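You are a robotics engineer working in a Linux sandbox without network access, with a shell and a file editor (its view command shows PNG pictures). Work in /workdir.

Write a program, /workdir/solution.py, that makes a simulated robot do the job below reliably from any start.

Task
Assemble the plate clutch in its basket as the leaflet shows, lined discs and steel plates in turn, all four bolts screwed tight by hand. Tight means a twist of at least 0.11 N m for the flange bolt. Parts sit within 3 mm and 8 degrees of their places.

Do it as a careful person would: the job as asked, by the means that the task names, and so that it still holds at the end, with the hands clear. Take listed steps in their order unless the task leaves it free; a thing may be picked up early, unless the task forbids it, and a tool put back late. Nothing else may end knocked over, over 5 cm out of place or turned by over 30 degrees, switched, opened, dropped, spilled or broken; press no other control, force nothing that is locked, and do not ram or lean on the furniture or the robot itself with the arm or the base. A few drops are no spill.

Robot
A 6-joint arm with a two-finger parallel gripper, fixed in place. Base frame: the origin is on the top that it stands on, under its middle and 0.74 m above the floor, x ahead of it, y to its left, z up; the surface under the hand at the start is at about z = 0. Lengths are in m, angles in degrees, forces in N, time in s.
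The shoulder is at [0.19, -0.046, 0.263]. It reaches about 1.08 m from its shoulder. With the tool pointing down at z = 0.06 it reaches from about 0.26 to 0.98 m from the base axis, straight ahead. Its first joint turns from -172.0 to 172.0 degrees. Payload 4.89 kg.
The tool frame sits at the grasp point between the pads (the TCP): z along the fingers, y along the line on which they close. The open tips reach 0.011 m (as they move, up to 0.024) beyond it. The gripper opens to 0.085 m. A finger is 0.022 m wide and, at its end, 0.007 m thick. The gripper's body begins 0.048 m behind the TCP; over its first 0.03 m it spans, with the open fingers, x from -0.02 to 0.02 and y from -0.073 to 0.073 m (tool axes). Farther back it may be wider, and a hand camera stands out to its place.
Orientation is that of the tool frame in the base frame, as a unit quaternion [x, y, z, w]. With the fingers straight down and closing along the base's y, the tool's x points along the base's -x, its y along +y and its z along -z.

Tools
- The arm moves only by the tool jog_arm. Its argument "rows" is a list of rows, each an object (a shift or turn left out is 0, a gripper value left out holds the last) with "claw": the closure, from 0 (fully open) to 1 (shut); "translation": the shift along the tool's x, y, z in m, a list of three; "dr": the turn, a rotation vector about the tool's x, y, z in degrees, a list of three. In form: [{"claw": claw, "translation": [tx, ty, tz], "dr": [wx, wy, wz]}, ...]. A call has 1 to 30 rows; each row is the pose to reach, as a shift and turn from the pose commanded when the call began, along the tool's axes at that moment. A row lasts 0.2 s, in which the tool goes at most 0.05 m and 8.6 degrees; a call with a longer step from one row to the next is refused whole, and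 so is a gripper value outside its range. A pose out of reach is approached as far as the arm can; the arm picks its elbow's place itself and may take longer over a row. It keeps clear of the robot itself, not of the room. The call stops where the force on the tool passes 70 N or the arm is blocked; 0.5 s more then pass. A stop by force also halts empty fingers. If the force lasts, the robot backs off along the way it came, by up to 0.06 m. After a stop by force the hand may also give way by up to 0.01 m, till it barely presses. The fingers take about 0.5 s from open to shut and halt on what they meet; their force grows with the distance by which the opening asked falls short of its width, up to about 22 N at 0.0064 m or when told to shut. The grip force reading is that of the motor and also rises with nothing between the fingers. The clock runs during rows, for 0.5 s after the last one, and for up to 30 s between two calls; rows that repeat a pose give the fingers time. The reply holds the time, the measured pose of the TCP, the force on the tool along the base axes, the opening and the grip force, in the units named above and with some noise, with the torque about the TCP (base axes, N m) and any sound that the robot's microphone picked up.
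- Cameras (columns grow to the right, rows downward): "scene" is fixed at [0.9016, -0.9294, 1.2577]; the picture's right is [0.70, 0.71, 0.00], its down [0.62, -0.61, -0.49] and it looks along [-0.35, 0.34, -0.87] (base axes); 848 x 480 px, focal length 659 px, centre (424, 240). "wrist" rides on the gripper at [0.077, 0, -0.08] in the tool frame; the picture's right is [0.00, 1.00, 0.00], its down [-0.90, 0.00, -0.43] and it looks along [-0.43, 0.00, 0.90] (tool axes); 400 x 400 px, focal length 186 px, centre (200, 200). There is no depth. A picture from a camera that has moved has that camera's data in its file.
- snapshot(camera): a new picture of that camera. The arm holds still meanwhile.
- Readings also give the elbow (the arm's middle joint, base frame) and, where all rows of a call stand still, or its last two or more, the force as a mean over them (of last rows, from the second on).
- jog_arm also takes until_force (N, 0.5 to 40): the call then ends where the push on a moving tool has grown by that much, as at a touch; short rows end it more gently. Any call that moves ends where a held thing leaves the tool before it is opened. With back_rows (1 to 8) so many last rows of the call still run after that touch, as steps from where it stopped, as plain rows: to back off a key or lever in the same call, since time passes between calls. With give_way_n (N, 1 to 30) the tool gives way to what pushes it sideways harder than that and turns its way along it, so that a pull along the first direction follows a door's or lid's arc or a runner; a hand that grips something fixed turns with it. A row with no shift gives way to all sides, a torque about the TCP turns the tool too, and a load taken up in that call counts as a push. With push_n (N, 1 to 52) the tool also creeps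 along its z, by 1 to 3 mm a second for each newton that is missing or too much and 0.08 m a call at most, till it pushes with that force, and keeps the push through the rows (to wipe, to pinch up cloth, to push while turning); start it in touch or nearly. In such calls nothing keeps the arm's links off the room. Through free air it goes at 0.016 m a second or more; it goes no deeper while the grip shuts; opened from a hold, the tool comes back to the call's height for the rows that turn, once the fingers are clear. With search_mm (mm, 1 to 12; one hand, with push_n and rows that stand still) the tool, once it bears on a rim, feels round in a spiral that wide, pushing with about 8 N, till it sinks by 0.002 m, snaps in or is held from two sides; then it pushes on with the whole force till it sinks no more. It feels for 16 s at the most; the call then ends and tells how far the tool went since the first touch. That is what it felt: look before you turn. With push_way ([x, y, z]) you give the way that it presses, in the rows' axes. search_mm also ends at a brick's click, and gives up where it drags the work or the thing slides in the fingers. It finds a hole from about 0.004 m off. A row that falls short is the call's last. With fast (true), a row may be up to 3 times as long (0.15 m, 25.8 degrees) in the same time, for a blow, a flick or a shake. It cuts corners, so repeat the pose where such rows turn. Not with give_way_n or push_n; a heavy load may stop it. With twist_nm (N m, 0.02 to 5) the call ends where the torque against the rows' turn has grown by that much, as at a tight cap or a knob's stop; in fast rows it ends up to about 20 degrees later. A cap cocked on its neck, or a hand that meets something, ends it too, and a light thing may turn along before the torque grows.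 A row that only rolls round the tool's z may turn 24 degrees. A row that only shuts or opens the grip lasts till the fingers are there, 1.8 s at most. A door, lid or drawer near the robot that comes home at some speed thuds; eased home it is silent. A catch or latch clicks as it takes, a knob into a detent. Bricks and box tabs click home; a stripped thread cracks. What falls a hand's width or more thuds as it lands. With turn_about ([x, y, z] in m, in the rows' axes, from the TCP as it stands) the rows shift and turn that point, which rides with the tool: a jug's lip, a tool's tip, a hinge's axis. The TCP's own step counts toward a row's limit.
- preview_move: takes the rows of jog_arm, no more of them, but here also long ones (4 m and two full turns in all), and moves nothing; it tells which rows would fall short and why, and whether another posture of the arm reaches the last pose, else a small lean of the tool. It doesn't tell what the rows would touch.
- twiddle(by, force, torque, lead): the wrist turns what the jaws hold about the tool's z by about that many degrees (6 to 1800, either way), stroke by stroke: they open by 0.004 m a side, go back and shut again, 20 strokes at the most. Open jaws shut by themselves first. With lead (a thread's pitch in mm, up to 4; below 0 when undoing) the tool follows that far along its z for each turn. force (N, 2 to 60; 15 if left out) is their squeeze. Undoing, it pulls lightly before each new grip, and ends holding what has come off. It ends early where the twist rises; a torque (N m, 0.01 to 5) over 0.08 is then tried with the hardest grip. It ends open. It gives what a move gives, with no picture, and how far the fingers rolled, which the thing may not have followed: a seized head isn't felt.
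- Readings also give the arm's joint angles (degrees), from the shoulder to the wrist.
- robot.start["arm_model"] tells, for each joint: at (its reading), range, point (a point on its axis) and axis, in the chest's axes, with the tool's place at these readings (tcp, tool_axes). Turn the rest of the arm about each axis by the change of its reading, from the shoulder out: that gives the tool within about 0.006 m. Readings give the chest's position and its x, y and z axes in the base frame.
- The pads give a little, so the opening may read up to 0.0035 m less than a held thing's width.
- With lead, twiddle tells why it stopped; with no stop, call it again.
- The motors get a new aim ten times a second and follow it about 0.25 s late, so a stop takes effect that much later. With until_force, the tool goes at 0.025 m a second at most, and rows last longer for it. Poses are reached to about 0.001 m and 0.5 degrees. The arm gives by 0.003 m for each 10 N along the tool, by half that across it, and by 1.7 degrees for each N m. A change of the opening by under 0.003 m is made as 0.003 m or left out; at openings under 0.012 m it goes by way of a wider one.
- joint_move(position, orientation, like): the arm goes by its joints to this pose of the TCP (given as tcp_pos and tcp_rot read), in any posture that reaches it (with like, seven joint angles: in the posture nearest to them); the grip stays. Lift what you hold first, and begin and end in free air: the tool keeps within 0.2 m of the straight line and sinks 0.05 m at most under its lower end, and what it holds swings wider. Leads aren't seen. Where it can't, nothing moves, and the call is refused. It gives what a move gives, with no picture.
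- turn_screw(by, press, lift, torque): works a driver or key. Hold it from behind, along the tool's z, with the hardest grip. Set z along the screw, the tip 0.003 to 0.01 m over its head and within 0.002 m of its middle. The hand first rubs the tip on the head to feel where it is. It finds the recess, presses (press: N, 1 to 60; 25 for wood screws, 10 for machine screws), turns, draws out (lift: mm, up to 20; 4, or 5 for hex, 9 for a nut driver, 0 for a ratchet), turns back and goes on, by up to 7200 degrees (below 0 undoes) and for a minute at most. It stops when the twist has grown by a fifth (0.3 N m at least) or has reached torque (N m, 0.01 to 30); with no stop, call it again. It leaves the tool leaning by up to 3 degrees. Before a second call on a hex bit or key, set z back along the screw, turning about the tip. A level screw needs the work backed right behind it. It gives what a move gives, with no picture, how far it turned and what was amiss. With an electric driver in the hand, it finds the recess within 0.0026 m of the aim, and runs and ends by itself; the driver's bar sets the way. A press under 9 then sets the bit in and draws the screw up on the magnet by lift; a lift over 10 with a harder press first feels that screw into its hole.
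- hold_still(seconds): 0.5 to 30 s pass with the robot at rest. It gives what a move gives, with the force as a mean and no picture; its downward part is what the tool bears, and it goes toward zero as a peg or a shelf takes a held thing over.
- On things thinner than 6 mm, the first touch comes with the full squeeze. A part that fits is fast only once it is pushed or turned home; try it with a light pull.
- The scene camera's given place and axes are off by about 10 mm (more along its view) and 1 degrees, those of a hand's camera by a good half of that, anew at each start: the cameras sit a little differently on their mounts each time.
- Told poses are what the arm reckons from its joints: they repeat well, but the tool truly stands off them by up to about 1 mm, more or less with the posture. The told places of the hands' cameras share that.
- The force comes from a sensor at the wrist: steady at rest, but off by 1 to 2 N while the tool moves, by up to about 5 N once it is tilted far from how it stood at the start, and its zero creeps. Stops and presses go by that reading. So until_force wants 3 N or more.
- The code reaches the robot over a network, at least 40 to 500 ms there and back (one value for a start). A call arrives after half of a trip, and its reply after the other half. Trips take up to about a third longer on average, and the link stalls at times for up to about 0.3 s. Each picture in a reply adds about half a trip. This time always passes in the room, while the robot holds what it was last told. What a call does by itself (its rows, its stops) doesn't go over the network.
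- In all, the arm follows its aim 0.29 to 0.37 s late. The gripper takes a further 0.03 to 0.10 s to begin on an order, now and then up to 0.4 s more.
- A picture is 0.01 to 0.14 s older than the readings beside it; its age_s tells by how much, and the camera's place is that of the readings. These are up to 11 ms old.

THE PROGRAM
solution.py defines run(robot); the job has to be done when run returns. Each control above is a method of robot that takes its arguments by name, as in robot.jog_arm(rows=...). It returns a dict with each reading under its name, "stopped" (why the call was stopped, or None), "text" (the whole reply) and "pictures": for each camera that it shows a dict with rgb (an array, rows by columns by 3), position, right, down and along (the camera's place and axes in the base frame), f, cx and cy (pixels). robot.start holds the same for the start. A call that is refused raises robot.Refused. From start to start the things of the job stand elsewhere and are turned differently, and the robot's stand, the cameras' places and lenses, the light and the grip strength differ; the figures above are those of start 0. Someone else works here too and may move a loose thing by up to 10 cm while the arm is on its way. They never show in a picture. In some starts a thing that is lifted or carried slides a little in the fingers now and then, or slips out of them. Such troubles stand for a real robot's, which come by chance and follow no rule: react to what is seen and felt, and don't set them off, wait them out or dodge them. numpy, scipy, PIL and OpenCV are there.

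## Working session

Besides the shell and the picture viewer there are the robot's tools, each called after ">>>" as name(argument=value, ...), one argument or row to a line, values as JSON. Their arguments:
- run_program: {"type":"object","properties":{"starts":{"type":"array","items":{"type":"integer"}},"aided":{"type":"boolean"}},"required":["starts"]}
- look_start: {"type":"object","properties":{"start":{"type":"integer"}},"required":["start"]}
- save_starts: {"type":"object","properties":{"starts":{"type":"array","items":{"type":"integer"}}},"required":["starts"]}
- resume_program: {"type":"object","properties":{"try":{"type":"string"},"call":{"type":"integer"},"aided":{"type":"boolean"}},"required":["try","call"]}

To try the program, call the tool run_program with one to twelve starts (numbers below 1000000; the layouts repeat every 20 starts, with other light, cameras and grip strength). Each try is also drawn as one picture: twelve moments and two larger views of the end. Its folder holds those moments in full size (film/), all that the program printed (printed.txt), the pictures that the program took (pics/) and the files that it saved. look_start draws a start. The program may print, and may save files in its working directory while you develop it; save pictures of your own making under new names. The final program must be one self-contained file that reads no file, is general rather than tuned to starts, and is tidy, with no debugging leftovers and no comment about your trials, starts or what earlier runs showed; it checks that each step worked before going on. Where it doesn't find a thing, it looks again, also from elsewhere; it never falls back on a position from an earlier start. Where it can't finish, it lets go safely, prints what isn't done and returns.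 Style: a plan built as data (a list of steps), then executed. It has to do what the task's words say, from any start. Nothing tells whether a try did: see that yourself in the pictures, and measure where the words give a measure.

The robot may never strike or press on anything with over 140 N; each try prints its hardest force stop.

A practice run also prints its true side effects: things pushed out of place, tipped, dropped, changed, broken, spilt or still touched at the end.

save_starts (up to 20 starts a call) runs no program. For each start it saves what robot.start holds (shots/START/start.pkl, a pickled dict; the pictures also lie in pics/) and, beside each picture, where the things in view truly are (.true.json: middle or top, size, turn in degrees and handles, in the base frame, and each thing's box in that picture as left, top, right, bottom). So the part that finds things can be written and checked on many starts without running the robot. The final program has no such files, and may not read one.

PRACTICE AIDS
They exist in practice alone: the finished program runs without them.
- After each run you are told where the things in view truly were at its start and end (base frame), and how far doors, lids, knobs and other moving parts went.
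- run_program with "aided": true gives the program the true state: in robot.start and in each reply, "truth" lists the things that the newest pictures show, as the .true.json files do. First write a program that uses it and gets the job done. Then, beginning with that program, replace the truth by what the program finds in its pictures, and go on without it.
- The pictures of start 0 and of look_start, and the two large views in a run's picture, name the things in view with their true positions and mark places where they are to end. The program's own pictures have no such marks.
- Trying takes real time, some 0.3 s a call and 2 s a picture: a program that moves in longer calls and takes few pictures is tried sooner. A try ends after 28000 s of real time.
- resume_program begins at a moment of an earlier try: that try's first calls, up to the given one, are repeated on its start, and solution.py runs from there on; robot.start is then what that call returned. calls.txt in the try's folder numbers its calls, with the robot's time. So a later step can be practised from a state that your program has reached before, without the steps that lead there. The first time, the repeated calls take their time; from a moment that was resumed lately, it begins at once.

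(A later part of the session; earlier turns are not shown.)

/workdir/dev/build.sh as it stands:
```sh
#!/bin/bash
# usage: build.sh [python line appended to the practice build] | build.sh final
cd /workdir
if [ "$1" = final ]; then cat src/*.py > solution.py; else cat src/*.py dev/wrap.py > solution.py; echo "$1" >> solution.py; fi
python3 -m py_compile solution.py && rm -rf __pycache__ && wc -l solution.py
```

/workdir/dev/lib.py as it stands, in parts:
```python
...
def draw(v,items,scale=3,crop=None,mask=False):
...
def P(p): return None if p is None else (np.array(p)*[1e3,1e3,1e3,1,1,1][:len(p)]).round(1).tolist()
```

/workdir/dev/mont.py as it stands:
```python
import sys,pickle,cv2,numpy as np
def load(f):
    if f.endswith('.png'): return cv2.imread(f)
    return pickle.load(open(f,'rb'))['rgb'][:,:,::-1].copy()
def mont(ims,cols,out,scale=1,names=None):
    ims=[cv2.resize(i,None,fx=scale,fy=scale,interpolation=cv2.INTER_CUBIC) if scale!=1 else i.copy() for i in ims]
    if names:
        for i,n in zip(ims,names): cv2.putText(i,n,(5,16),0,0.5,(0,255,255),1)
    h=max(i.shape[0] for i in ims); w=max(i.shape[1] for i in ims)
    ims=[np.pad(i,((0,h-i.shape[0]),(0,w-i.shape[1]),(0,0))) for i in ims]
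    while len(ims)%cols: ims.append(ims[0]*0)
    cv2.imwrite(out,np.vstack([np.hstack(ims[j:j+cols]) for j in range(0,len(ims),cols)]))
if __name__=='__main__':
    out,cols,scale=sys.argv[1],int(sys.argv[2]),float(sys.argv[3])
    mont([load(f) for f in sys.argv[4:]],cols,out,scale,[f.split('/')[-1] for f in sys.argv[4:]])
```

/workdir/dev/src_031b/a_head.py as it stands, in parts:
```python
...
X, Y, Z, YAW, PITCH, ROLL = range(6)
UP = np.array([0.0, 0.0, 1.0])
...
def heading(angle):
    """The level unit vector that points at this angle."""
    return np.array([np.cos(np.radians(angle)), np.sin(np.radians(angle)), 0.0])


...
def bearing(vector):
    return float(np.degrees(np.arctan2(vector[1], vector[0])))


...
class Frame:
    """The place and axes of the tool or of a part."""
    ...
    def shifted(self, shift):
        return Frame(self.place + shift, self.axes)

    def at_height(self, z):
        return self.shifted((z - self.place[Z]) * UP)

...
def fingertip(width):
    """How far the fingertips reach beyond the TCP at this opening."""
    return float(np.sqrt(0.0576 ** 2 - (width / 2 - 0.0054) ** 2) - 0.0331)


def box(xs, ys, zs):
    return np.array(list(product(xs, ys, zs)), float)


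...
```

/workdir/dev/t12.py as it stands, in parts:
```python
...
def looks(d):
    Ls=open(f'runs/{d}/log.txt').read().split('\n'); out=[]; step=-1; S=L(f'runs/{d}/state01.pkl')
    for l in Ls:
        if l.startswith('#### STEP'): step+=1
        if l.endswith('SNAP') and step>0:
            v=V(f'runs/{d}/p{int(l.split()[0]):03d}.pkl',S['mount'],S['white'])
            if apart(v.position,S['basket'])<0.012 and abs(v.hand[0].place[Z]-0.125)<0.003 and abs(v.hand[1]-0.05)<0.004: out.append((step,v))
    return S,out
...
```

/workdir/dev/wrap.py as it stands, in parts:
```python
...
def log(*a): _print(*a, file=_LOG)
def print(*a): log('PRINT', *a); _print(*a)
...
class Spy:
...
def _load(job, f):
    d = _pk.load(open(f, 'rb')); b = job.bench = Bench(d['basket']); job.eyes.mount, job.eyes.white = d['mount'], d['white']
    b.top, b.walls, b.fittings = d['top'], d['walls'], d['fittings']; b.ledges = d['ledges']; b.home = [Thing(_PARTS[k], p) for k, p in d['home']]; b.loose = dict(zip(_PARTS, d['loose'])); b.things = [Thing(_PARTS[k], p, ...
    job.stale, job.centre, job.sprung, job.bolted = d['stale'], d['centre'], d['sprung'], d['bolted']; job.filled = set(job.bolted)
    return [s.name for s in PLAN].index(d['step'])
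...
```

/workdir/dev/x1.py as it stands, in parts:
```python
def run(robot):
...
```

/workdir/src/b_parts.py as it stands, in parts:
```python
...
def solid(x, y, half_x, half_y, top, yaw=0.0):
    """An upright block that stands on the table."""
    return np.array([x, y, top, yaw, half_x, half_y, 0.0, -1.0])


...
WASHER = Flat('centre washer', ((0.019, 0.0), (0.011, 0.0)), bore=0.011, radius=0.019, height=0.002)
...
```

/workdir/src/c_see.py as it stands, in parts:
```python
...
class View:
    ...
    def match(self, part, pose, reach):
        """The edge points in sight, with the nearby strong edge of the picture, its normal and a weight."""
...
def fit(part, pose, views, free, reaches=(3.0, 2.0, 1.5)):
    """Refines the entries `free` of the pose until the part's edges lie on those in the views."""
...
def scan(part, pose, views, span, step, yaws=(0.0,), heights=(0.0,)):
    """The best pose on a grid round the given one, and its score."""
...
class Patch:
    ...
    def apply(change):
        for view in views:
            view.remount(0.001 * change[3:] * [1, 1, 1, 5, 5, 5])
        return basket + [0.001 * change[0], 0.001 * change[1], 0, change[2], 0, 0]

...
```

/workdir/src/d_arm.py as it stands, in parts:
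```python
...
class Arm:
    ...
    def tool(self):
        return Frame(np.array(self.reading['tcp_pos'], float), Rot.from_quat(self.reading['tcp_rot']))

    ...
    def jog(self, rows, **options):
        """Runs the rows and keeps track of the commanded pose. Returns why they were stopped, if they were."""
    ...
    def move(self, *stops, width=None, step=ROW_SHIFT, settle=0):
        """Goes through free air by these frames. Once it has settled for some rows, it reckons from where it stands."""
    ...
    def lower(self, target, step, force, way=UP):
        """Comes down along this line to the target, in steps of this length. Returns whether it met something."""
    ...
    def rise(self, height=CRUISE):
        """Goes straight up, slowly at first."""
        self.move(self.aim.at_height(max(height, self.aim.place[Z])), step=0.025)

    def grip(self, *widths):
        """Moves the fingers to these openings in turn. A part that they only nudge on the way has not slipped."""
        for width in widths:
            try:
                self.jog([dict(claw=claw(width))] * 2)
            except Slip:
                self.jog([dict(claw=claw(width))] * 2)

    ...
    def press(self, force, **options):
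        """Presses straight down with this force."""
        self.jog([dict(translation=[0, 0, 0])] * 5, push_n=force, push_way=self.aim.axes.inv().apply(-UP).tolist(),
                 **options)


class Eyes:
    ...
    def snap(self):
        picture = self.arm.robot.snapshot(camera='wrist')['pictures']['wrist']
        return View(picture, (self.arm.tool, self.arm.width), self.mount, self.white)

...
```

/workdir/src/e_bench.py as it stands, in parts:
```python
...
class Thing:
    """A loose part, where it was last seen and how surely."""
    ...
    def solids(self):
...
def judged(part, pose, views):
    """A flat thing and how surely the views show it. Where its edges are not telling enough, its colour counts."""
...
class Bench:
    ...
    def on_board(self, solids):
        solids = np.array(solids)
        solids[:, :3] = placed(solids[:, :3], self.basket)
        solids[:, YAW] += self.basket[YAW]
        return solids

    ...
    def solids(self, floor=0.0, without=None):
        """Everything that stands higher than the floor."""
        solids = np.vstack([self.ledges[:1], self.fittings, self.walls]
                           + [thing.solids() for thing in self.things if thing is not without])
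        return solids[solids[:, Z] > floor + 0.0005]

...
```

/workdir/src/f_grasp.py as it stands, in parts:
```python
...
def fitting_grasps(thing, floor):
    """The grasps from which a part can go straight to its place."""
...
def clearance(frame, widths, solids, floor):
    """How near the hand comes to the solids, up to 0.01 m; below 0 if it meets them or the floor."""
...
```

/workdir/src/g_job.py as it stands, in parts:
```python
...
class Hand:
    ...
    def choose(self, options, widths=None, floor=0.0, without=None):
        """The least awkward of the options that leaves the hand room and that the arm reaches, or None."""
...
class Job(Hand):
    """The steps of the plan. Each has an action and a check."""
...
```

```bash
cd /workdir; python3 - <<'E'
import glob,re
n={}
for f in sorted(glob.glob('runs/0[23]*/log.txt')):
    part=None; run=f.split('/')[1]; prev=''
    if int(run[:3])<26 or int(run[:3])>33: continue
    for l in open(f):
        m=re.match(r'# take ([a-z ]+) \[',l)
        if m: part=m.group(1); n[part]=n.get(part,0)+1
        if 'left the tool' in l: print(run,part,'LEFT',l[:110].strip(),'| prev',prev[:75].strip())
        m=re.match(r'# held \[([^\]]*)\]',l)
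        if m:
            v=list(map(float,m.group(1).split()))
            if max(map(abs,v[:3]))>2.2 or max(map(abs,v[4:]))>3: print(run,part,l[:130].strip())
        m=re.match(r'# small held .* err \[([^\]]*)\].*tilt (\d+)',l)
        if m:
            v=list(map(float,m.group(1).split()))
            if max(map(abs,v[:3]))>2.5 or 4<int(m.group(2))<176: print(run,part,l[:130].strip())
        if re.match(r'\d+ t',l): prev=l
print(n)
E
```

```text
026_start100 lined disc # held [-0.3 -0.4  5.9  0.1  3.1 -0.3] err [0.4 0.1 0.3] yaw 0.4 tilt 4
026_start100 lined disc # held [-0.1  0.   5.6 -0.1  3.  -0.4] err [ 0.  -0.5 -0.1] yaw 0.4 tilt 3
026_start100 lined disc # held [ 0.3 -0.4  6.2 -0.1  0.   0. ] err [ 0.7 -0.8 -0.5] yaw 0.4 tilt 1
026_start100 lined disc # held [-0.2 -0.2  5.8 -0.2  3.2 -0.3] err [ 0.1 -0.7 -0.1] yaw 0.9 tilt 4
026_start101 centre washer # held [ 1.  -0.1  2.4  0.  -0.4  0.2] err [ 1.1 -0.1  1.8] yaw -99.0 tilt 0
026_start101 lined disc # held [ 0.1  0.1  4.4 -0.3 -0.   0.1] err [-0.5 -0.3 -1.2] yaw -0.4 tilt 2
026_start101 lined disc # held [-0.2 -0.   5.7 -0.1  3.2 -0.1] err [ 0.2 -0.   0.4] yaw -0.1 tilt 4
026_start101 lined disc # held [ 0.1  0.3  6.1  0.   3.3 -0.2] err [ 0.  -0.   0.3] yaw -0.1 tilt 4
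026_start101 lined disc # held [-0.2  0.5  5.8 -0.  -3.4 -0.1] err [0.3 0.  0.5] yaw -0.1 tilt 3
026_start103 lined disc # held [-0.5 -0.2  6.7 -0.2 -0.4 -1.3] err [-0.6  0.   0.7] yaw -0.2 tilt 1
026_start103 lined disc # held [ 0.  -0.1  6.3  0.1 -0.   0.1] err [-0.8 -1.   0.7] yaw -0.3 tilt 0
026_start103 lined disc # held [-0.6 -0.4  6.2 -0.1 -0.6 -0.6] err [-0.9 -0.5  0. ] yaw -0.5 tilt 1
026_start103 lined disc # held [-0.  -0.1  6.2  0.4  0.  -0.1] err [-0.8 -0.1 -0.5] yaw 0.0 tilt 0
026_start110 lined disc # held [-0.2 -0.1  6.5 -0.1 -0.5 -0.2] err [-0.1 -0.6  0.3] yaw 0.3 tilt 1
026_start110 lined disc # held [ 0.3 -0.9  6.   0.1  1.3  0.2] err [ 0.1 -0.2  0.3] yaw -0.0 tilt 1
026_start110 lined disc # held [-0.4 -0.5  5.5 -0.   3.4  0.1] err [-0.5 -0.1  0.1] yaw -0.0 tilt 4
026_start110 lined disc # held [-0.5 -0.7  5.6  0.1  3.4  0.2] err [0.6 0.1 0.3] yaw -0.0 tilt 4
026_start116 lined disc # held [ 0.2 -0.5  5.4 -0.   3.2  0.4] err [ 0.4  0.2 -0.3] yaw 0.2 tilt 3
026_start116 lined disc # held [ 0.1 -0.5  5.3 -0.   3.2  0.2] err [-0.1 -0.8  0.6] yaw 0.2 tilt 3
026_start116 lined disc # held [-0.3 -0.4  5.   0.4  2.   0. ] err [-0.1 -0.2 -1.2] yaw 0.6 tilt 3
026_start116 lined disc # held [-0.2 -0.4  4.7  0.3  2.3 -0.1] err [-0.2 -0.2 -0.2] yaw 0.5 tilt 4
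026_start117 centre washer LEFT 101 t189 2 [ 450.6 -383.6   43.5] s59 l0 j62 F [1.3, -0.2, 1.8] Tz 0.01 w29.7 g0 stopped in row 2: the held th | prev 100 t187 8 until=4.0 [ 450.3 -382.6   40.4] s59 l0 j62 F [0.8, 0.2, 0.9] Tz
030_start100 flange bolt LEFT 24 t594 5 push_=6.0 searc=3 [ 342.7 -411.1  109.5] s120 l89 j-0 F [1.7, -0.4, -0.9] Tz 0.2 w0.0 g21 the tool w | prev 23 t585 9 until=3.5 [ 340.3 -404.5  117.3] s120 l89 j-0 F [1.3, -0.5, -1.3]
031_start124 lined disc # held [-0.1 -0.2  5.4  0.   3.1  0.2] err [ 0.1  0.5 -0.1] yaw -0.1 tilt 3
031_start124 spring # small held [ 366.4 -396.   122.  -149.9    0.    -0.1] err [ -3.6  -2.  -12. ] yaw -152.9 tilt 0
031_start125 centre washer LEFT 39 t76 11 until=3.0 [ 346.8 -415.4   91.2] s-0 l0 j109 F [-0.7, 0.2, 0.2] Tz 0.02 w30.4 g0 stopped in row 11: | prev 37 t72 9 [ 345.7 -414.9  141.8] s-0 l0 j109 F [0.8, -0.8, 0.6] Tz 0.01 w38.
031_start125 lined disc # held [ 0.2 -0.5  5.8 -0.1  3.3  0.3] err [-0.7 -0.6  0.2] yaw -0.2 tilt 4
031_start125 lined disc # held [-0.4 -0.6  5.8 -0.2  3.   0.4] err [-1.1 -0.9 -0.1] yaw -0.3 tilt 4
031_start125 lined disc # held [-0.7 -0.1  6.6  0.3  0.1 -0.2] err [-0.9 -0.4  0.9] yaw 0.3 tilt 1
031_start125 lined disc # held [-0.5 -0.   6.1 -0.1  2.9 -0. ] err [-0.9  0.2 -0.2] yaw -0.2 tilt 3
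031_start125 spring cover LEFT 251 t424 13 [ 408.9 -277.6  165.1] s1 l0 j123 F [-0.3, 0.8, 0.7] Tz 0.04 w0.0 g20 heard: thud stopped in row 6 | prev 249 t422 5 [505.9 -60.3 164.2] s0 l0 j155 F [0.4, 0.2, -1.7] Tz 0.01 w22.0
031_start125 spring cover # held [-0.2  0.3  1.5 -1.   4.   3.5] err [-1.2 -0.   1.6] yaw 0.4 tilt 4
031_start125 flange bolt # small held [ 325.4 -398.1  121.8  179.9   -0.2    0.2] err [-118.6  -93.1   95.8] yaw 89.9 tilt 0
031_start125 flange bolt # small held [ 326.9 -436.3  121.7  179.7    0.     0.1] err [-117.1 -131.3   95.7] yaw 89.7 tilt 0
031_start125 flange bolt # small held [ 363.3 -397.   122.4 -180.    -0.1    0.3] err [-80.7 -92.   96.4] yaw 90.0 tilt 0
031_start127 lined disc # held [ 0.1 -0.4  5.6 -0.  -2.9  0.1] err [ 0.3 -0.2 -0. ] yaw 0.4 tilt 3
031_start127 lined disc # held [-0.5 -0.4  5.3  0.1  2.3 -0.1] err [ 0.2 -0.7 -0.9] yaw 0.5 tilt 2
031_start127 lined disc # held [-0.3 -0.3  5.8 -0.   3.5 -0.1] err [ 0.9 -0.4 -0.3] yaw 0.4 tilt 4
031_start127 lined disc # held [-0.1 -0.5  4.8 -0.   3.1  0. ] err [ 0.4 -1.2 -0.6] yaw 0.4 tilt 1
031_start129 lined disc # held [-0.3  0.3  5.2 -0.1  3.   0.3] err [-0.1 -0.4  0.2] yaw -0.1 tilt 4
031_start129 flange bolt LEFT 382 t558 30 [ 288.3 -450.8  165.2] s120 l90 j0 F [-3.6, 3.4, 0.9] Tz -0.15 w0.0 g26 stopped in row 30: the hel | prev 380 t551 6 [ 437.7 -384.5  165.4] s-0 l8 j124 F [0.1, 0.0, -1.4] Tz -0.04 w
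031_start129 flange bolt # small held [ 237.2 -278.4   21.4  106.   -79.   179.6] err [43.2 -8.4 11.4] yaw -80.0 tilt 102
031_start129 flange bolt # small held [ 314.4 -434.1  122.3  -29.9    0.     0.2] err [ 120.4 -164.1  112.3] yaw 144.1 tilt 102
031_start129 flange bolt # small held [ 277.4 -394.3  121.5 -179.8    0.2    0. ] err [  83.4 -124.3  111.5] yaw -5.8 tilt 102
031_start129 flange bolt # small held [ 276.5 -432.2  122.2  179.8    0.    -0.1] err [  82.5 -162.2  112.2] yaw -5.2 tilt 103
031_start129 flange bolt # small held [ 317.4 -396.3  121.6  -14.5   -0.    -0. ] err [ 0.4 -0.3 -0.4] yaw 70.5 tilt 8
031_start131 lined disc # held [-0.4 -0.5  5.2  0.4  1.9  0.2] err [-0.2 -0.7 -0.5] yaw 0.7 tilt 4
031_start131 lined disc # held [-0.4 -0.6  6.1  0.2  3.9 -0.3] err [ 0.3 -0.3  0.4] yaw 0.5 tilt 4
031_start131 lined disc # held [-0.6 -0.5  6.5  0.1  3.9 -0.5] err [ 0.4 -0.7  0.8] yaw 0.5 tilt 4
031_start131 steel plate LEFT 163 t278 5 [380.7 -35.6 133.2] s61 l0 j88 F [0.3, 0.2, -0.6] Tz -0.02 w0.0 g19 stopped in row 4: the held thin | prev 162 t277 2 [381.3 -36.2  42.8] s61 l0 j88 F [0.4, -0.6, 0.4] Tz 0.02 w17.3
031_start131 lined disc # held [-0.1 -0.2  4.9 -0.1  2.4  0.1] err [ 0.  -0.2 -0.6] yaw 0.3 tilt 4
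031_start131 flange bolt # small held [ 328.2 -346.8  122.  -179.8    0.1    0.3] err [-115.8  -91.8   96. ] yaw 90.2 tilt 0
031_start131 flange bolt # small held [ 326.8 -384.3  121.4  180.    -0.     0.1] err [-117.2 -129.3   95.4] yaw 90.0 tilt 0
031_start131 flange bolt # small held [ 365.5 -384.5  121.5  -44.9   -0.1   -0.1] err [  0.5 -38.5  33.5] yaw -108.9 tilt 0
031_start133 lined disc # held [-0.6 -0.7  5.3 -0.   3.2  0. ] err [-0.7  0.  -0.3] yaw 0.2 tilt 4
031_start133 lined disc # held [-0.5 -0.6  5.3 -0.   3.4 -0. ] err [-0.3  0.2 -0.2] yaw 0.2 tilt 3
031_start133 lined disc # held [-0.3 -0.4  5.9 -0.1  3.3 -0.1] err [-0.7 -0.1 -0. ] yaw 0.1 tilt 4
031_start133 flange bolt LEFT 408 t630 2 [ 474.4 -304.4   38.6] s-12 l8 j144 F [0.8, -0.3, 0.4] Tz 0.0 w13.7 g0 stopped in row 2: the held t | prev 407 t628 7 until=4.0 [ 474.8 -304.6   38.6] s-12 l8 j144 F [0.6, -0.4, 0.6]
031_start136 lined disc # held [ 0.5 -0.5  5.5  0.  -0.4  0.8] err [-0.7 -0.3  0.2] yaw -0.7 tilt 1
031_start136 lined disc # held [-0.4 -0.1  5.6 -0.  -0.4  0.8] err [-0.8 -0.6 -0.1] yaw -0.4 tilt 0
031_start136 lined disc # held [-0.1 -0.5  5.8 -0.  -0.4  1. ] err [-0.5 -0.7  0.3] yaw -0.4 tilt 1
031_start136 lined disc # held [-0.1 -0.   5.7  0.1  0.1  1.1] err [-0.3 -0.1 -0.5] yaw -0.4 tilt 1
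031_start136 flange bolt # small held [ 327.1 -347.2  121.3  -45.2    0.3    0.3] err [0.1 0.8 0.3] yaw -16.2 tilt 8
031_start136 flange bolt # small held [ 326.3 -385.9  121.4  179.7    0.    -0. ] err [ -0.7 -39.9  33.4] yaw -125.3 tilt 0
031_start136 flange bolt # small held [ 365.2 -347.4  122.5  180.    -0.    -0.2] err [38.2 -1.4 34.5] yaw -125.0 tilt 0
031_start136 flange bolt # small held [ 363.6 -386.   121.6  -44.8   -0.    -0.2] err [ 37.6 -39.   33.6] yaw 10.2 tilt 0
031_start137 centre washer LEFT 34 t76 5 [ 447.2 -379.2  164.4] s-0 l0 j121 F [0.7, 1.1, -0.2] Tz -0.01 w30.4 g0 stopped in row 5: the held th | prev 33 t73 2 [ 447.4 -379.7   41.1] s-0 l0 j121 F [0.0, 1.2, 3.0] Tz 0.0 w38.0
031_start137 lined disc # held [-0.3  0.4  5.7  0.4 -0.4  0.5] err [ 0.5  0.2 -0.2] yaw -0.9 tilt 1
031_start137 lined disc # held [-0.1  0.4  6.2  0.3 -0.5  0.7] err [-0.   0.9  0.4] yaw -0.2 tilt 1
031_start137 lined disc # held [-0.3  0.5  5.6  0.   0.1  0.2] err [-0.5  0.2  0. ] yaw -0.6 tilt 1
031_start137 steel plate LEFT 203 t415 5 [ 232.4 -111.7  165. ] s-16 l20 j141 F [0.6, 0.5, 0.1] Tz 0.03 w0.0 g20 stopped in row 5: the held | prev 202 t413 2 [ 232.4 -112.    41.3] s-16 l20 j141 F [0.4, 0.7, 1.5] Tz 0.06 w
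031_start137 lined disc # held [ 0.6  0.9  5.9  0.  -0.2 -0.1] err [-0.1  0.7 -0.6] yaw -0.5 tilt 0
031_start137 flange bolt # small held [ 226.9 -396.9  121.6  180.     0.1    0.1] err [-117.1  -91.9   95.6] yaw 90.0 tilt 0
031_start137 flange bolt # small held [ 228.1 -433.7  122.4 -179.7    0.1    0.1] err [-115.9 -128.7   96.4] yaw 90.3 tilt 0
031_start137 flange bolt # small held [ 265.6 -397.6  122.5 -179.8   -0.    -0. ] err [-78.4 -92.6  96.5] yaw 90.2 tilt 0
032_start142 spring cover # held [ 0.2  0.3 -2.6 -2.1  0.  -0. ] err [-0.2 -0.1 -0.3] yaw 1.0 tilt 0
032_start142 spring # small held [ 315.1 -432.4  122.   -60.    -0.1   -0.1] err [-0.9  2.6 -1. ] yaw 98.0 tilt 1
032_start142 spring # small held [ 314.4 -393.8  122.1  -30.2    0.1    0. ] err [-2.6  1.2 -0.9] yaw 30.8 tilt 180
032_start142 flange bolt # small held [ 276.5 -396.6  121.5 -179.9   -0.1   -0.1] err [-162.5  -84.6   99.5] yaw -67.9 tilt 107
032_start142 flange bolt # small held [ 276.9 -396.5  122.2 -179.6    0.     0.3] err [-162.1  -84.5  100.2] yaw -67.6 tilt 107
032_start142 flange bolt # small held [ 279.4 -434.3  122.7  -60.     0.3   -0.2] err [-159.6 -122.3  100.7] yaw 52.0 tilt 107
032_start144 spring # small held [ 364.4 -396.3  122.3 -150.     0.    -0.1] err [ 0.4  0.7 -5.7] yaw 56.0 tilt 0
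032_start144 flange bolt # small held [ 326.7 -397.6  121.9 -179.9    0.1    0.3] err [-117.3  -92.6   95.9] yaw 90.1 tilt 0
032_start144 flange bolt # small held [ 366.3 -434.3  122.5  -44.9    0.     0.1] err [ -77.7 -129.3   96.5] yaw -134.9 tilt 0
032_start148 spring # small held [ 328.  -433.   122.  -150.1    0.1   -0.3] err [-0. -1. -5.] yaw 59.9 tilt 1
032_start148 flange bolt # small held [ 365.  -434.3  121.8  -44.7   -0.    -0.1] err [-0.  -0.3  2.8] yaw -32.7 tilt 2
032_start158 spring LEFT 371 t550 2 [ 384.4 -363.8  115.8] s-179 l25 j-53 F [-0.4, 0.8, 1.1] Tz 0.01 w0.0 g18 stopped in row 2: the hel | prev 370 t549 2 [ 382.9 -363.1  113.2] s-179 l25 j-53 F [-1.1, 0.4, -0.3] Tz 0.0
033_start143 centre washer LEFT 210 t403 2 [ 271.  -433.5   70.2] s30 l0 j70 F [0.3, -0.5, 0.6] Tz 0.0 w30.4 g0 stopped in row 2: the held thi | prev 209 t402 8 until=4.0 [ 271.  -433.8   68.2] s30 l0 j70 F [-0.4, -0.2, -0.3]
033_start145 centre washer LEFT 52 t98 2 [ 350.6 -429.    90.9] s108 l0 j1 F [-1.5, 1.1, 11.8] Tz 0.03 w30.2 g15 stopped in row 2: the held th | prev 51 t97 8 until=4.0 [ 350.3 -428.3   90.2] s107 l0 j2 F [0.1, -0.5, 0.4] Tz
033_start145 centre washer LEFT 86 t177 2 [ 349.  -430.    90.7] s-82 l0 j-170 F [-0.6, -0.6, 1.1] Tz 0.0 w31.0 g2 stopped in row 2: the held | prev 85 t176 8 until=4.0 [ 349.7 -430.1   90.5] s-82 l0 j-170 F [0.2, -0.4, 0.1]
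033_start145 centre washer LEFT 87 t178 2 [ 349.2 -430.7   90.3] s-82 l0 j-170 F [-0.5, -0.7, 0.0] Tz 0.0 w29.9 g0 stopped in row 2: the held | prev 86 t177 2 [ 349.  -430.    90.7] s-82 l0 j-170 F [-0.6, -0.6, 1.1] Tz 0.0 w
{'centre washer': 64, 'splined centre': 19, 'lined disc': 53, 'steel plate': 52, 'push piece': 21, 'spring cover': 17, 'spring': 79, 'flange bolt': 46}
```

```bash
cd /workdir; cat > dev/x1.py <<'E'
def run(robot):
    robot = Spy(robot); job = Job(robot); _load(job, '/workdir/runs/033_start141/state01.pkl'); arm, b = job.arm, job.bench
    b.walls = b.on_board([solid(-0.5, 0, 0.01, 0.01, 0.01)])
    def where():
        job.eyes.snap(); t = [t for t in Spy.truth if t['name'] == 'centre washer'][0]; return np.array([*t['centre'], 0, 0, 0]), t['tilt']
    def option():
        pose, tilt = where(); pose[Z] = 0.0465; th = Thing(WASHER, pose)
        return pose, job.choose(fitting_grasps(th, 0.0455), floor=0.0455, without=th)
    pose, o = option()
    for w in (0.044, 0.040, 0.037, 0.034, 0.031, 0.036, 0.039, 0.033, 0.038, 0.028, 0.035, 0.042):
        arm.move(o.frame.shifted(0.006 * UP), settle=1); arm.grip(w)
        arm.lower(o.frame.shifted(-0.006 * UP), 0.001, 3.0); arm.press(3); arm.jog([dict(translation=[0,0,0])] * 3)
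        print('w %.1f tips %.2f F %.1f' % (arm.width * 1000, (arm.tool.place[Z] - fingertip(arm.width)) * 1000, arm.reading['ft_force'][2]), ((arm.tool.place - o.frame.place) * 1000).round(1)[:2])
    print(where()[0] - pose)
E
dev/build.sh "$(cat dev/x1.py)"
```

```text
1988 solution.py
```

>>> resume_program(
  try="033_start141",
  call=50,
  aided=true,
)

```text
start 141: the program ran to its end; ended at 208 s after 67 calls; force stops 0; side effects: pc basket is still touched; picture: runs/036_start141/film.png
truly, at the start (base frame, m): centre washer middle [0.497, -0.38, 0.021], turned 90.0 degrees; splined centre middle [0.467, -0.485, 0.032], turned 90.0 degrees; lined disc middle [0.287, -0.626, 0.026], turned 90.0 degrees; toothed steel plate middle [0.287, -0.204, 0.025], turned 90.0 degrees; lined disc middle [0.287, -0.77, 0.026], turned 90.0 degrees; toothed steel plate middle [0.287, -0.06, 0.025], turned 90.0 degrees; lined disc middle [0.457, -0.626, 0.026], turned 90.0 degrees; toothed steel plate middle [0.457, -0.204, 0.025], turned 90.0 degrees; lined disc middle [0.457, -0.77, 0.026], turned 90.0 degrees; push piece middle [0.445, -0.341, 0.03], turned 142.0 degrees; spring cover middle [0.457, -0.06, 0.027], turned 90.0 degrees; blue spring middle [0.374, -0.525, 0.027], turned 90.0 degrees; blue spring middle [0.316, -0.534, 0.027], turned -163.0 degrees; blue spring middle [0.278, -0.525, 0.027], turned 90.0 degrees; blue spring middle [0.238, -0.537, 0.027], turned 143.0 degrees; flange bolt middle [0.399, -0.343, 0.022], turned -62.0 degrees
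truly, at the end (base frame, m): centre washer middle [0.338, -0.418, 0.046], turned 90.0 degrees; splined centre middle [0.467, -0.485, 0.032], turned 90.0 degrees; lined disc middle [0.287, -0.626, 0.026], turned 90.0 degrees; toothed steel plate middle [0.287, -0.204, 0.025], turned 90.0 degrees; lined disc middle [0.287, -0.77, 0.026], turned 90.0 degrees; toothed steel plate middle [0.287, -0.06, 0.025], turned 90.0 degrees; lined disc middle [0.457, -0.626, 0.026], turned 90.0 degrees; toothed steel plate middle [0.457, -0.204, 0.025], turned 90.0 degrees; lined disc middle [0.457, -0.77, 0.026], turned 90.0 degrees; push piece middle [0.445, -0.341, 0.03], turned 142.0 degrees; spring cover middle [0.457, -0.06, 0.027], turned 90.0 degrees; blue spring middle [0.374, -0.525, 0.027], turned 90.0 degrees; blue spring middle [0.316, -0.534, 0.027], turned -163.0 degrees; blue spring middle [0.278, -0.525, 0.027], turned 90.0 degrees; blue spring middle [0.238, -0.537, 0.027], turned 143.0 degrees; flange bolt middle [0.399, -0.343, 0.022], turned -62.0 degrees
w 44.0 tips 45.34 F 2.7 [-0.1 -0.4]
w 40.0 tips 45.38 F 2.6 [-0.2  0.1]
w 37.2 tips 46.13 F 3.8 [-0.2 -0.3]
w 34.1 tips 47.29 F 2.8 [ 0.1 -0.2]
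w 31.2 tips 47.31 F 1.9 [0.1 0.1]
w 36.1 tips 47.01 F 2.5 [-0.  0.]
w 38.7 tips 45.41 F 2.8 [ 0.1 -0.3]
w 33.2 tips 47.20 F 2.4 [0.4 0.6]
w 38.1 tips 45.34 F 3.0 [-0.7 -0.3]
w 28.4 tips 47.28 F 2.9 [-0.  -0.6]
w 35.2 tips 47.11 F 2.4 [-0.8 -0.5]
w 42.0 tips 45.55 F 3.2 [0.4 0.1]
[ 0.  0. -0.  0.  0.  0.]
```

```bash
cd /workdir; cat > dev/x1.py <<'E'
def run(robot):
    robot = Spy(robot); job = Job(robot); _load(job, '/workdir/runs/033_start141/state01.pkl'); arm, b = job.arm, job.bench
    b.walls = b.on_board([solid(-0.5, 0, 0.01, 0.01, 0.01)])
    def where():
        job.eyes.snap(); t = [t for t in Spy.truth if t['name'] == 'centre washer'][0]; return np.array([*t['centre'], 0, 0, 0]), t['tilt']
    def go(w, force):
        pose, tilt = where(); pose[Z] = 0.0465; th = Thing(WASHER, pose)
        o = job.choose(fitting_grasps(th, 0.0455), floor=0.0455, without=th)
        arm.move(o.frame.shifted(0.01 * UP), width=0.047, settle=2)
        arm.lower(o.frame.shifted(-0.001 * UP), 0.002, 3.0)
        out = []
        def rec(): out.append('%.1f/%.1f/%.0f/g%.0f' % (arm.width * 1000, (arm.tool.place[Z] - fingertip(arm.width)) * 1000, arm.reading['ft_force'][2], arm.reading['grasp_force']))
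        try:
            arm.grip(0.041, w); rec()
            arm.press(force); rec()
            arm.move(arm.aim.shifted(0.015 * UP), step=0.005, settle=2); rec()
            arm.jog([dict(translation=[0,0,0])] * 15); rec()
        except Slip: out.append('slip')
        p2, t2 = where()
        print('w %.1f F %d' % (w * 1000, force), *out, 'moved', ((p2 - pose)[:3] * 1000).round(), t2)
        if p2[Z] > 0.05: arm.move(o.frame.shifted(0.002 * UP), step=0.003)
        arm.grip(0.047); arm.move(arm.aim.shifted(0.025 * UP), settle=1)
    for w in (0.0373, 0.037, 0.0367, 0.0363):
        for force in (8, 20): go(w, force)
E
dev/build.sh "$(cat dev/x1.py)"
```

```text
1998 solution.py
```

>>> resume_program(
  try="033_start141",
  call=50,
  aided=true,
)

```text
start 141: the program ran to its end; ended at 249 s after 95 calls; force stops 0; side effects: none; picture: runs/037_start141/film.png
truly, at the start (base frame, m): centre washer middle [0.497, -0.38, 0.021], turned 90.0 degrees; splined centre middle [0.467, -0.485, 0.032], turned 90.0 degrees; lined disc middle [0.287, -0.626, 0.026], turned 90.0 degrees; toothed steel plate middle [0.287, -0.204, 0.025], turned 90.0 degrees; lined disc middle [0.287, -0.77, 0.026], turned 90.0 degrees; toothed steel plate middle [0.287, -0.06, 0.025], turned 90.0 degrees; lined disc middle [0.457, -0.626, 0.026], turned 90.0 degrees; toothed steel plate middle [0.457, -0.204, 0.025], turned 90.0 degrees; lined disc middle [0.457, -0.77, 0.026], turned 90.0 degrees; push piece middle [0.445, -0.341, 0.03], turned 142.0 degrees; spring cover middle [0.457, -0.06, 0.027], turned 90.0 degrees; blue spring middle [0.374, -0.525, 0.027], turned 90.0 degrees; blue spring middle [0.316, -0.534, 0.027], turned -163.0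 degrees; blue spring middle [0.278, -0.525, 0.027], turned 90.0 degrees; blue spring middle [0.238, -0.537, 0.027], turned 143.0 degrees; flange bolt middle [0.399, -0.343, 0.022], turned -62.0 degrees
truly, at the end (base frame, m): centre washer middle [0.339, -0.414, 0.046], turned 90.0 degrees; splined centre middle [0.467, -0.485, 0.032], turned 90.0 degrees; lined disc middle [0.287, -0.626, 0.026], turned 90.0 degrees; toothed steel plate middle [0.287, -0.204, 0.025], turned 90.0 degrees; lined disc middle [0.287, -0.77, 0.026], turned 90.0 degrees; toothed steel plate middle [0.287, -0.06, 0.025], turned 90.0 degrees; lined disc middle [0.457, -0.626, 0.026], turned 90.0 degrees; toothed steel plate middle [0.457, -0.204, 0.025], turned 90.0 degrees; lined disc middle [0.457, -0.77, 0.026], turned 90.0 degrees; push piece middle [0.445, -0.341, 0.03], turned 142.0 degrees; spring cover middle [0.457, -0.06, 0.027], turned 90.0 degrees; blue spring middle [0.374, -0.525, 0.027], turned 90.0 degrees; blue spring middle [0.316, -0.534, 0.027], turned -163.0 degrees; blue spring middle [0.278, -0.525, 0.027], turned 90.0 degrees; blue spring middle [0.238, -0.537, 0.027], turned 143.0 degrees; flange bolt middle [0.399, -0.343, 0.022], turned -62.0 degrees
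w 37.3 F 8 38.1/45.5/0/g1 40.0/46.0/10/g2 38.1/57.7/-0/g0 38.1/57.7/-1/g0 moved [ 0.  2. -1.] 0
w 37.3 F 20 38.1/45.8/1/g1 44.0/45.9/15/g4 slip moved [ 0. -1. -1.] 0
w 37.0 F 8 37.6/45.5/1/g1 38.7/46.2/11/g2 37.2/56.8/-1/g0 37.2/56.8/-1/g0 moved [ 0.  2. -1.] 0
w 37.0 F 20 37.6/45.5/2/g1 35.2/46.7/20/g4 slip moved [ 0.  1. -1.] 0
w 36.7 F 8 37.6/45.6/2/g1 37.6/45.2/8/g1 37.2/58.2/-0/g0 37.2/58.2/-0/g0 moved [ 0.  1. -1.] 0
w 36.7 F 20 37.2/46.0/3/g0 34.8/47.0/22/g4 slip moved [ 0. -1. -1.] 0
w 36.3 F 8 36.7/46.3/3/g0 38.1/46.5/8/g2 36.3/58.0/-1/g0 36.3/58.0/-1/g0 moved [ 1.  3. -1.] 0
w 36.3 F 20 36.7/46.2/3/g2 39.2/45.9/15/g4 36.3/54.1/-1/g0 36.3/54.1/-1/g0 moved [ 0. -2. -1.] 0
```

```bash
cd /workdir; cat > dev/x1.py <<'E'
def run(robot):
    robot = Spy(robot); job = Job(robot); _load(job, '/workdir/runs/033_start141/state01.pkl'); arm, b = job.arm, job.bench
    b.walls = b.on_board([solid(-0.5, 0, 0.01, 0.01, 0.01)])
    def where():
        job.eyes.snap(); t = [t for t in Spy.truth if t['name'] == 'centre washer'][0]; return np.array([*t['centre'], 0, 0, 0]), t['tilt']
    p2 = where()[0]
    for k in range(24):
        w = (0.0368, 0.0365, 0.0361, 0.037)[k % 4]
        pose = p2.copy(); pose[Z] = 0.0465; th = Thing(WASHER, pose)
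        o = job.choose(fitting_grasps(th, 0.0455), floor=0.0455, without=th)
        arm.move(o.frame.shifted(0.005 * UP), width=0.044, settle=1)
        out = []
        def rec(): out.append('%.1f/%.1f/%.0f/g%.0f' % (arm.width * 1000, (arm.tool.place[Z] - fingertip(arm.width)) * 1000, arm.reading['ft_force'][2], arm.reading['grasp_force']))
        try:
            arm.grip(w + 0.0032)
            arm.lower(o.frame.shifted(-0.0008 * UP), 0.002, 3.0); rec()
            arm.grip(w); rec()
            arm.move(arm.aim.shifted(0.008 * UP), step=0.004, settle=1); rec()
        except Slip: out.append('slip')
        p2, t2 = where()
        print('w %.1f' % (w * 1000), *out, 'LIFTED' if p2[Z] > 0.049 else '')
        if p2[Z] > 0.049:
            arm.grip(0.03); print('  squeezed', arm.width, where()[0][Z]); arm.move(o.frame.shifted(0.001 * UP), step=0.003); arm.grip(0.044); p2 = where()[0]
    arm.rise()
E
dev/build.sh "$(cat dev/x1.py)"
```

```text
1998 solution.py
```

>>> resume_program(
  try="033_start141",
  call=50,
  aided=true,
)

```text
start 141: the program ran to its end; ended at 331 s after 177 calls; force stops 0; side effects: none; picture: runs/038_start141/film.png
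truly, at the start (base frame, m): centre washer middle [0.497, -0.38, 0.021], turned 90.0 degrees; splined centre middle [0.467, -0.485, 0.032], turned 90.0 degrees; lined disc middle [0.287, -0.626, 0.026], turned 90.0 degrees; toothed steel plate middle [0.287, -0.204, 0.025], turned 90.0 degrees; lined disc middle [0.287, -0.77, 0.026], turned 90.0 degrees; toothed steel plate middle [0.287, -0.06, 0.025], turned 90.0 degrees; lined disc middle [0.457, -0.626, 0.026], turned 90.0 degrees; toothed steel plate middle [0.457, -0.204, 0.025], turned 90.0 degrees; lined disc middle [0.457, -0.77, 0.026], turned 90.0 degrees; push piece middle [0.445, -0.341, 0.03], turned 142.0 degrees; spring cover middle [0.457, -0.06, 0.027], turned 90.0 degrees; blue spring middle [0.374, -0.525, 0.027], turned 90.0 degrees; blue spring middle [0.316, -0.534, 0.027], turned -163.0 degrees; blue spring middle [0.278, -0.525, 0.027], turned 90.0 degrees; blue spring middle [0.238, -0.537, 0.027], turned 143.0 degrees; flange bolt middle [0.399, -0.343, 0.022], turned -62.0 degrees
truly, at the end (base frame, m): centre washer middle [0.339, -0.419, 0.046], turned 86.0 degrees; splined centre middle [0.467, -0.485, 0.032], turned 90.0 degrees; lined disc middle [0.287, -0.626, 0.026], turned 90.0 degrees; toothed steel plate middle [0.287, -0.204, 0.025], turned 90.0 degrees; lined disc middle [0.287, -0.77, 0.026], turned 90.0 degrees; toothed steel plate middle [0.287, -0.06, 0.025], turned 90.0 degrees; lined disc middle [0.457, -0.626, 0.026], turned 90.0 degrees; toothed steel plate middle [0.457, -0.204, 0.025], turned 90.0 degrees; lined disc middle [0.457, -0.77, 0.026], turned 90.0 degrees; push piece middle [0.445, -0.341, 0.03], turned 142.0 degrees; spring cover middle [0.457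, -0.06, 0.027], turned 90.0 degrees; blue spring middle [0.374, -0.525, 0.027], turned 90.0 degrees; blue spring middle [0.316, -0.534, 0.027], turned -163.0 degrees; blue spring middle [0.278, -0.525, 0.027], turned 90.0 degrees; blue spring middle [0.238, -0.537, 0.027], turned 143.0 degrees; flange bolt middle [0.399, -0.343, 0.022], turned -62.0 degrees
w 36.8 40.0/45.6/1/g0 37.6/45.7/1/g2 36.7/53.9/-1/g0 
w 36.5 40.0/45.6/0/g0 36.3/46.8/6/g0 36.1/52.6/-1/g0 
w 36.1 39.2/45.5/0/g0 37.2/46.8/5/g1 36.3/53.3/-1/g0 
w 37.0 40.5/45.2/1/g0 36.1/47.0/1/g0 36.1/54.1/-1/g0 
w 36.8 40.0/45.5/1/g0 37.2/45.9/2/g0 36.7/52.9/-0/g0 
w 36.5 40.0/45.6/-0/g0 36.7/47.0/4/g0 36.3/52.7/-1/g0 
w 36.1 39.6/45.9/0/g0 36.7/46.4/3/g0 36.3/53.0/-1/g0 
w 37.0 40.5/45.7/-0/g0 37.6/45.7/0/g0 37.6/53.9/-0/g0 
w 36.8 40.5/45.4/0/g0 37.6/47.0/4/g0 37.6/53.3/-1/g0 
w 36.5 39.6/45.9/2/g0 36.7/46.3/3/g0 36.3/52.8/-1/g0 
w 36.1 39.6/45.7/0/g0 36.7/46.4/3/g0 36.3/53.4/-1/g0 
w 37.0 40.5/45.5/0/g0 38.1/45.6/1/g1 37.6/53.1/-1/g0 
w 36.8 40.5/45.8/0/g0 36.7/46.2/2/g1 36.3/53.2/-1/g0 
w 36.5 39.6/45.4/0/g0 37.6/45.5/1/g2 36.3/53.2/-0/g0 
w 36.1 39.6/45.2/0/g0 36.1/47.1/4/g1 35.6/53.0/-1/g0 
w 37.0 40.7/46.2/-0/g0 37.2/46.3/2/g0 36.7/53.4/-1/g0 
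w 36.8 39.6/45.3/-0/g0 37.6/45.4/1/g2 36.7/53.2/-1/g0 
w 36.5 40.0/45.6/1/g0 37.6/47.1/5/g0 37.2/52.7/-1/g0 
w 36.1 39.2/45.7/0/g0 36.7/46.8/4/g0 36.7/52.8/-1/g0 
w 37.0 40.7/45.6/-0/g0 38.1/45.6/1/g2 37.6/52.7/-1/g2 
w 36.8 39.6/45.6/0/g0 37.6/45.7/1/g2 36.7/52.6/0/g0 
w 36.5 39.6/45.7/0/g0 37.6/46.8/5/g0 37.2/52.5/-0/g0 
w 36.1 39.2/46.1/-0/g0 36.3/46.4/3/g1 36.1/52.8/-0/g0 
w 37.0 40.0/45.7/0/g0 37.2/46.3/2/g0 37.2/53.4/-0/g0
```

```bash
cd /workdir; cat > dev/x1.py <<'E'
def run(robot):
    robot = Spy(robot); job = Job(robot); _load(job, '/workdir/runs/033_start141/state01.pkl'); arm, b = job.arm, job.bench
    b.walls = b.on_board([solid(-0.5, 0, 0.01, 0.01, 0.01)])
    def where():
        job.eyes.snap(); t = [t for t in Spy.truth if t['name'] == 'centre washer'][0]; return np.array([*t['centre'], 0, 0, 0]), t['tilt']
    p2 = where()[0]
    for lean, dx in product((-30, -45), (0.0, 0.0015, -0.0015)):
        pose = p2.copy(); pose[Z] = 0.0465; th = Thing(WASHER, pose); side = bearing(pose[:3] - b.basket[:3])
        f = Frame.tool([0, 0, 0], side, lean); cs = f.apply(box((-0.011, 0.011), (0.0,), (fingertip(0.038),))); c = cs[cs[:, Z].argmin()]
        f = f.shifted(np.array([*pose[:2], 0.0457]) - c + dx * heading(side))
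        room = clearance(f, (0.044,), b.solids(0.0455, th), 0.04)
        if room < 0: print(lean, 'room', room); continue
        arm.move(f.at_height(0.12), width=0.044); arm.move(f.shifted(0.006 * UP), settle=1)
        out = []
        def rec():
            cs = arm.tool.apply(box((-0.011, 0.011), (0.0,), (fingertip(arm.width),))); c = cs[cs[:, Z].argmin()]
            out.append('%.1f/%.1f,%.1f/%.0f/g%.0f' % (arm.width * 1000, (c - pose[:3]) @ heading(side) * 1000, c[Z] * 1000, arm.reading['ft_force'][2], arm.reading['grasp_force']))
        try:
            arm.grip(0.0405)
            arm.lower(f.shifted(-0.004 * UP), 0.001, 3.0); rec()
            arm.grip(0.0365); rec(); arm.grip(0.032); rec()
            arm.move(arm.aim.shifted(0.008 * UP), step=0.004, settle=1); rec()
        except Slip: out.append('slip')
        p2, t2 = where()
        print(lean, dx, 'room %.1f' % (room * 1000), *out, 'LIFTED' if p2[Z] > 0.049 else '', t2)
        if p2[Z] > 0.049:
            arm.move(f.shifted(0.001 * UP), step=0.003); arm.grip(0.044); p2 = where()[0]
    arm.rise()
E
dev/build.sh "$(cat dev/x1.py)"
```

```text
2002 solution.py
```

>>> resume_program(
  try="033_start141",
  call=50,
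  aided=true,
)

```text
start 141: the program ran to its end; ended at 117 s after 14 calls; force stops 0; side effects: none; picture: runs/039_start141/film.png
truly, at the start (base frame, m): centre washer middle [0.497, -0.38, 0.021], turned 90.0 degrees; splined centre middle [0.467, -0.485, 0.032], turned 90.0 degrees; lined disc middle [0.287, -0.626, 0.026], turned 90.0 degrees; toothed steel plate middle [0.287, -0.204, 0.025], turned 90.0 degrees; lined disc middle [0.287, -0.77, 0.026], turned 90.0 degrees; toothed steel plate middle [0.287, -0.06, 0.025], turned 90.0 degrees; lined disc middle [0.457, -0.626, 0.026], turned 90.0 degrees; toothed steel plate middle [0.457, -0.204, 0.025], turned 90.0 degrees; lined disc middle [0.457, -0.77, 0.026], turned 90.0 degrees; push piece middle [0.445, -0.341, 0.03], turned 142.0 degrees; spring cover middle [0.457, -0.06, 0.027], turned 90.0 degrees; blue spring middle [0.374, -0.525, 0.027], turned 90.0 degrees; blue spring middle [0.316, -0.534, 0.027], turned -163.0 degrees; blue spring middle [0.278, -0.525, 0.027], turned 90.0 degrees; blue spring middle [0.238, -0.537, 0.027], turned 143.0 degrees; flange bolt middle [0.399, -0.343, 0.022], turned -62.0 degrees
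truly, at the end (base frame, m): centre washer middle [0.338, -0.419, 0.046], turned 90.0 degrees; splined centre middle [0.467, -0.485, 0.032], turned 90.0 degrees; lined disc middle [0.287, -0.626, 0.026], turned 90.0 degrees; toothed steel plate middle [0.287, -0.204, 0.025], turned 90.0 degrees; lined disc middle [0.287, -0.77, 0.026], turned 90.0 degrees; toothed steel plate middle [0.287, -0.06, 0.025], turned 90.0 degrees; lined disc middle [0.457, -0.626, 0.026], turned 90.0 degrees; toothed steel plate middle [0.457, -0.204, 0.025], turned 90.0 degrees; lined disc middle [0.457, -0.77, 0.026], turned 90.0 degrees; push piece middle [0.445, -0.341, 0.03], turned 142.0 degrees; spring cover middle [0.457, -0.06, 0.027], turned 90.0 degrees; blue spring middle [0.374, -0.525, 0.027], turned 90.0 degrees; blue spring middle [0.316, -0.534, 0.027], turned -163.0 degrees; blue spring middle [0.278, -0.525, 0.027], turned 90.0 degrees; blue spring middle [0.238, -0.537, 0.027], turned 143.0 degrees; flange bolt middle [0.399, -0.343, 0.022], turned -62.0 degrees
-30 room -0.0021833640879454497
-30 room -0.0021375126312215
-30 room -0.0021833640879454497
-45 room -0.0011656748929643468
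-45 room -0.0019953839496185816
-45 -0.0015 room 0.2 40.7/-1.6,45.6/-1/g0 37.6/-1.2,45.6/-0/g14 37.6/-1.2,45.6/-1/g18 37.6/-1.2,52.6/-2/g18 LIFTED 0
```

```bash
cd /workdir; cat > dev/t14.py <<'E'
from lib import *
from t12 import looks
ims=[]
for d in sorted(glob.glob('runs/03[1-3]_start*')):
    d=d[5:]
    if not os.path.exists(f'runs/{d}/state02.pkl'): continue
    S,ls=looks(d); v=[v for s,v in ls if s==1][-1]; b=S['basket']
    home=np.array([*b[:2],0.047,b[YAW],0,0]); pose=scan(WASHER,home,[v],0.003,0.001,(0,),(-0.001,0,0.001))[0]; pose=fit(WASHER,pose,[v],(X,Y,Z),(2.0,1.5))
    print(d,'%.2f'%judged(WASHER,pose,[v]).sureness,P(pose-home), 'at home %.2f'%judged(WASHER,fit(WASHER,home,[v],(X,Y),(2.0,1.5)),[v]).sureness)
    if d[-3:] in ('125','149','124','145'): ims.append(draw(v,[(WASHER,pose)],4,300))
cv2.imwrite('/tmp/a.png',np.hstack(ims))
E
python3 dev/t14.py
```

```text
031_start124 0.76 [0.0, -0.4, -1.5, 0.0, 0.0, 0.0] at home 0.76
031_start125 0.57 [2.3, 0.9, -3.1, 0.0, 0.0, 0.0] at home 0.36
031_start127 0.72 [-1.2, 0.3, -1.4, 0.0, 0.0, 0.0] at home 0.74
031_start129 0.73 [-0.4, -0.4, -1.0, 0.0, 0.0, 0.0] at home 0.72
031_start131 0.77 [-0.3, 0.2, -0.0, 0.0, 0.0, 0.0] at home 0.77
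031_start133 0.73 [-0.3, -0.3, -0.8, 0.0, 0.0, 0.0] at home 0.74
031_start136 0.74 [-0.1, -0.6, -0.6, 0.0, 0.0, 0.0] at home 0.75
031_start137 0.71 [-0.5, -1.1, -0.5, 0.0, 0.0, 0.0] at home 0.72
032_start142 0.76 [-0.4, 0.0, -0.8, 0.0, 0.0, 0.0] at home 0.76
032_start144 0.74 [-0.4, 0.2, -1.3, 0.0, 0.0, 0.0] at home 0.73
032_start148 0.75 [-0.4, -0.2, -1.4, 0.0, 0.0, 0.0] at home 0.74
032_start158 0.73 [-0.5, -0.7, -0.8, 0.0, 0.0, 0.0] at home 0.72
033_start145 0.76 [-1.2, 0.7, -1.4, 0.0, 0.0, 0.0] at home 0.77
033_start149 0.59 [1.4, 0.8, 0.4, 0.0, 0.0, 0.0] at home 0.48
```

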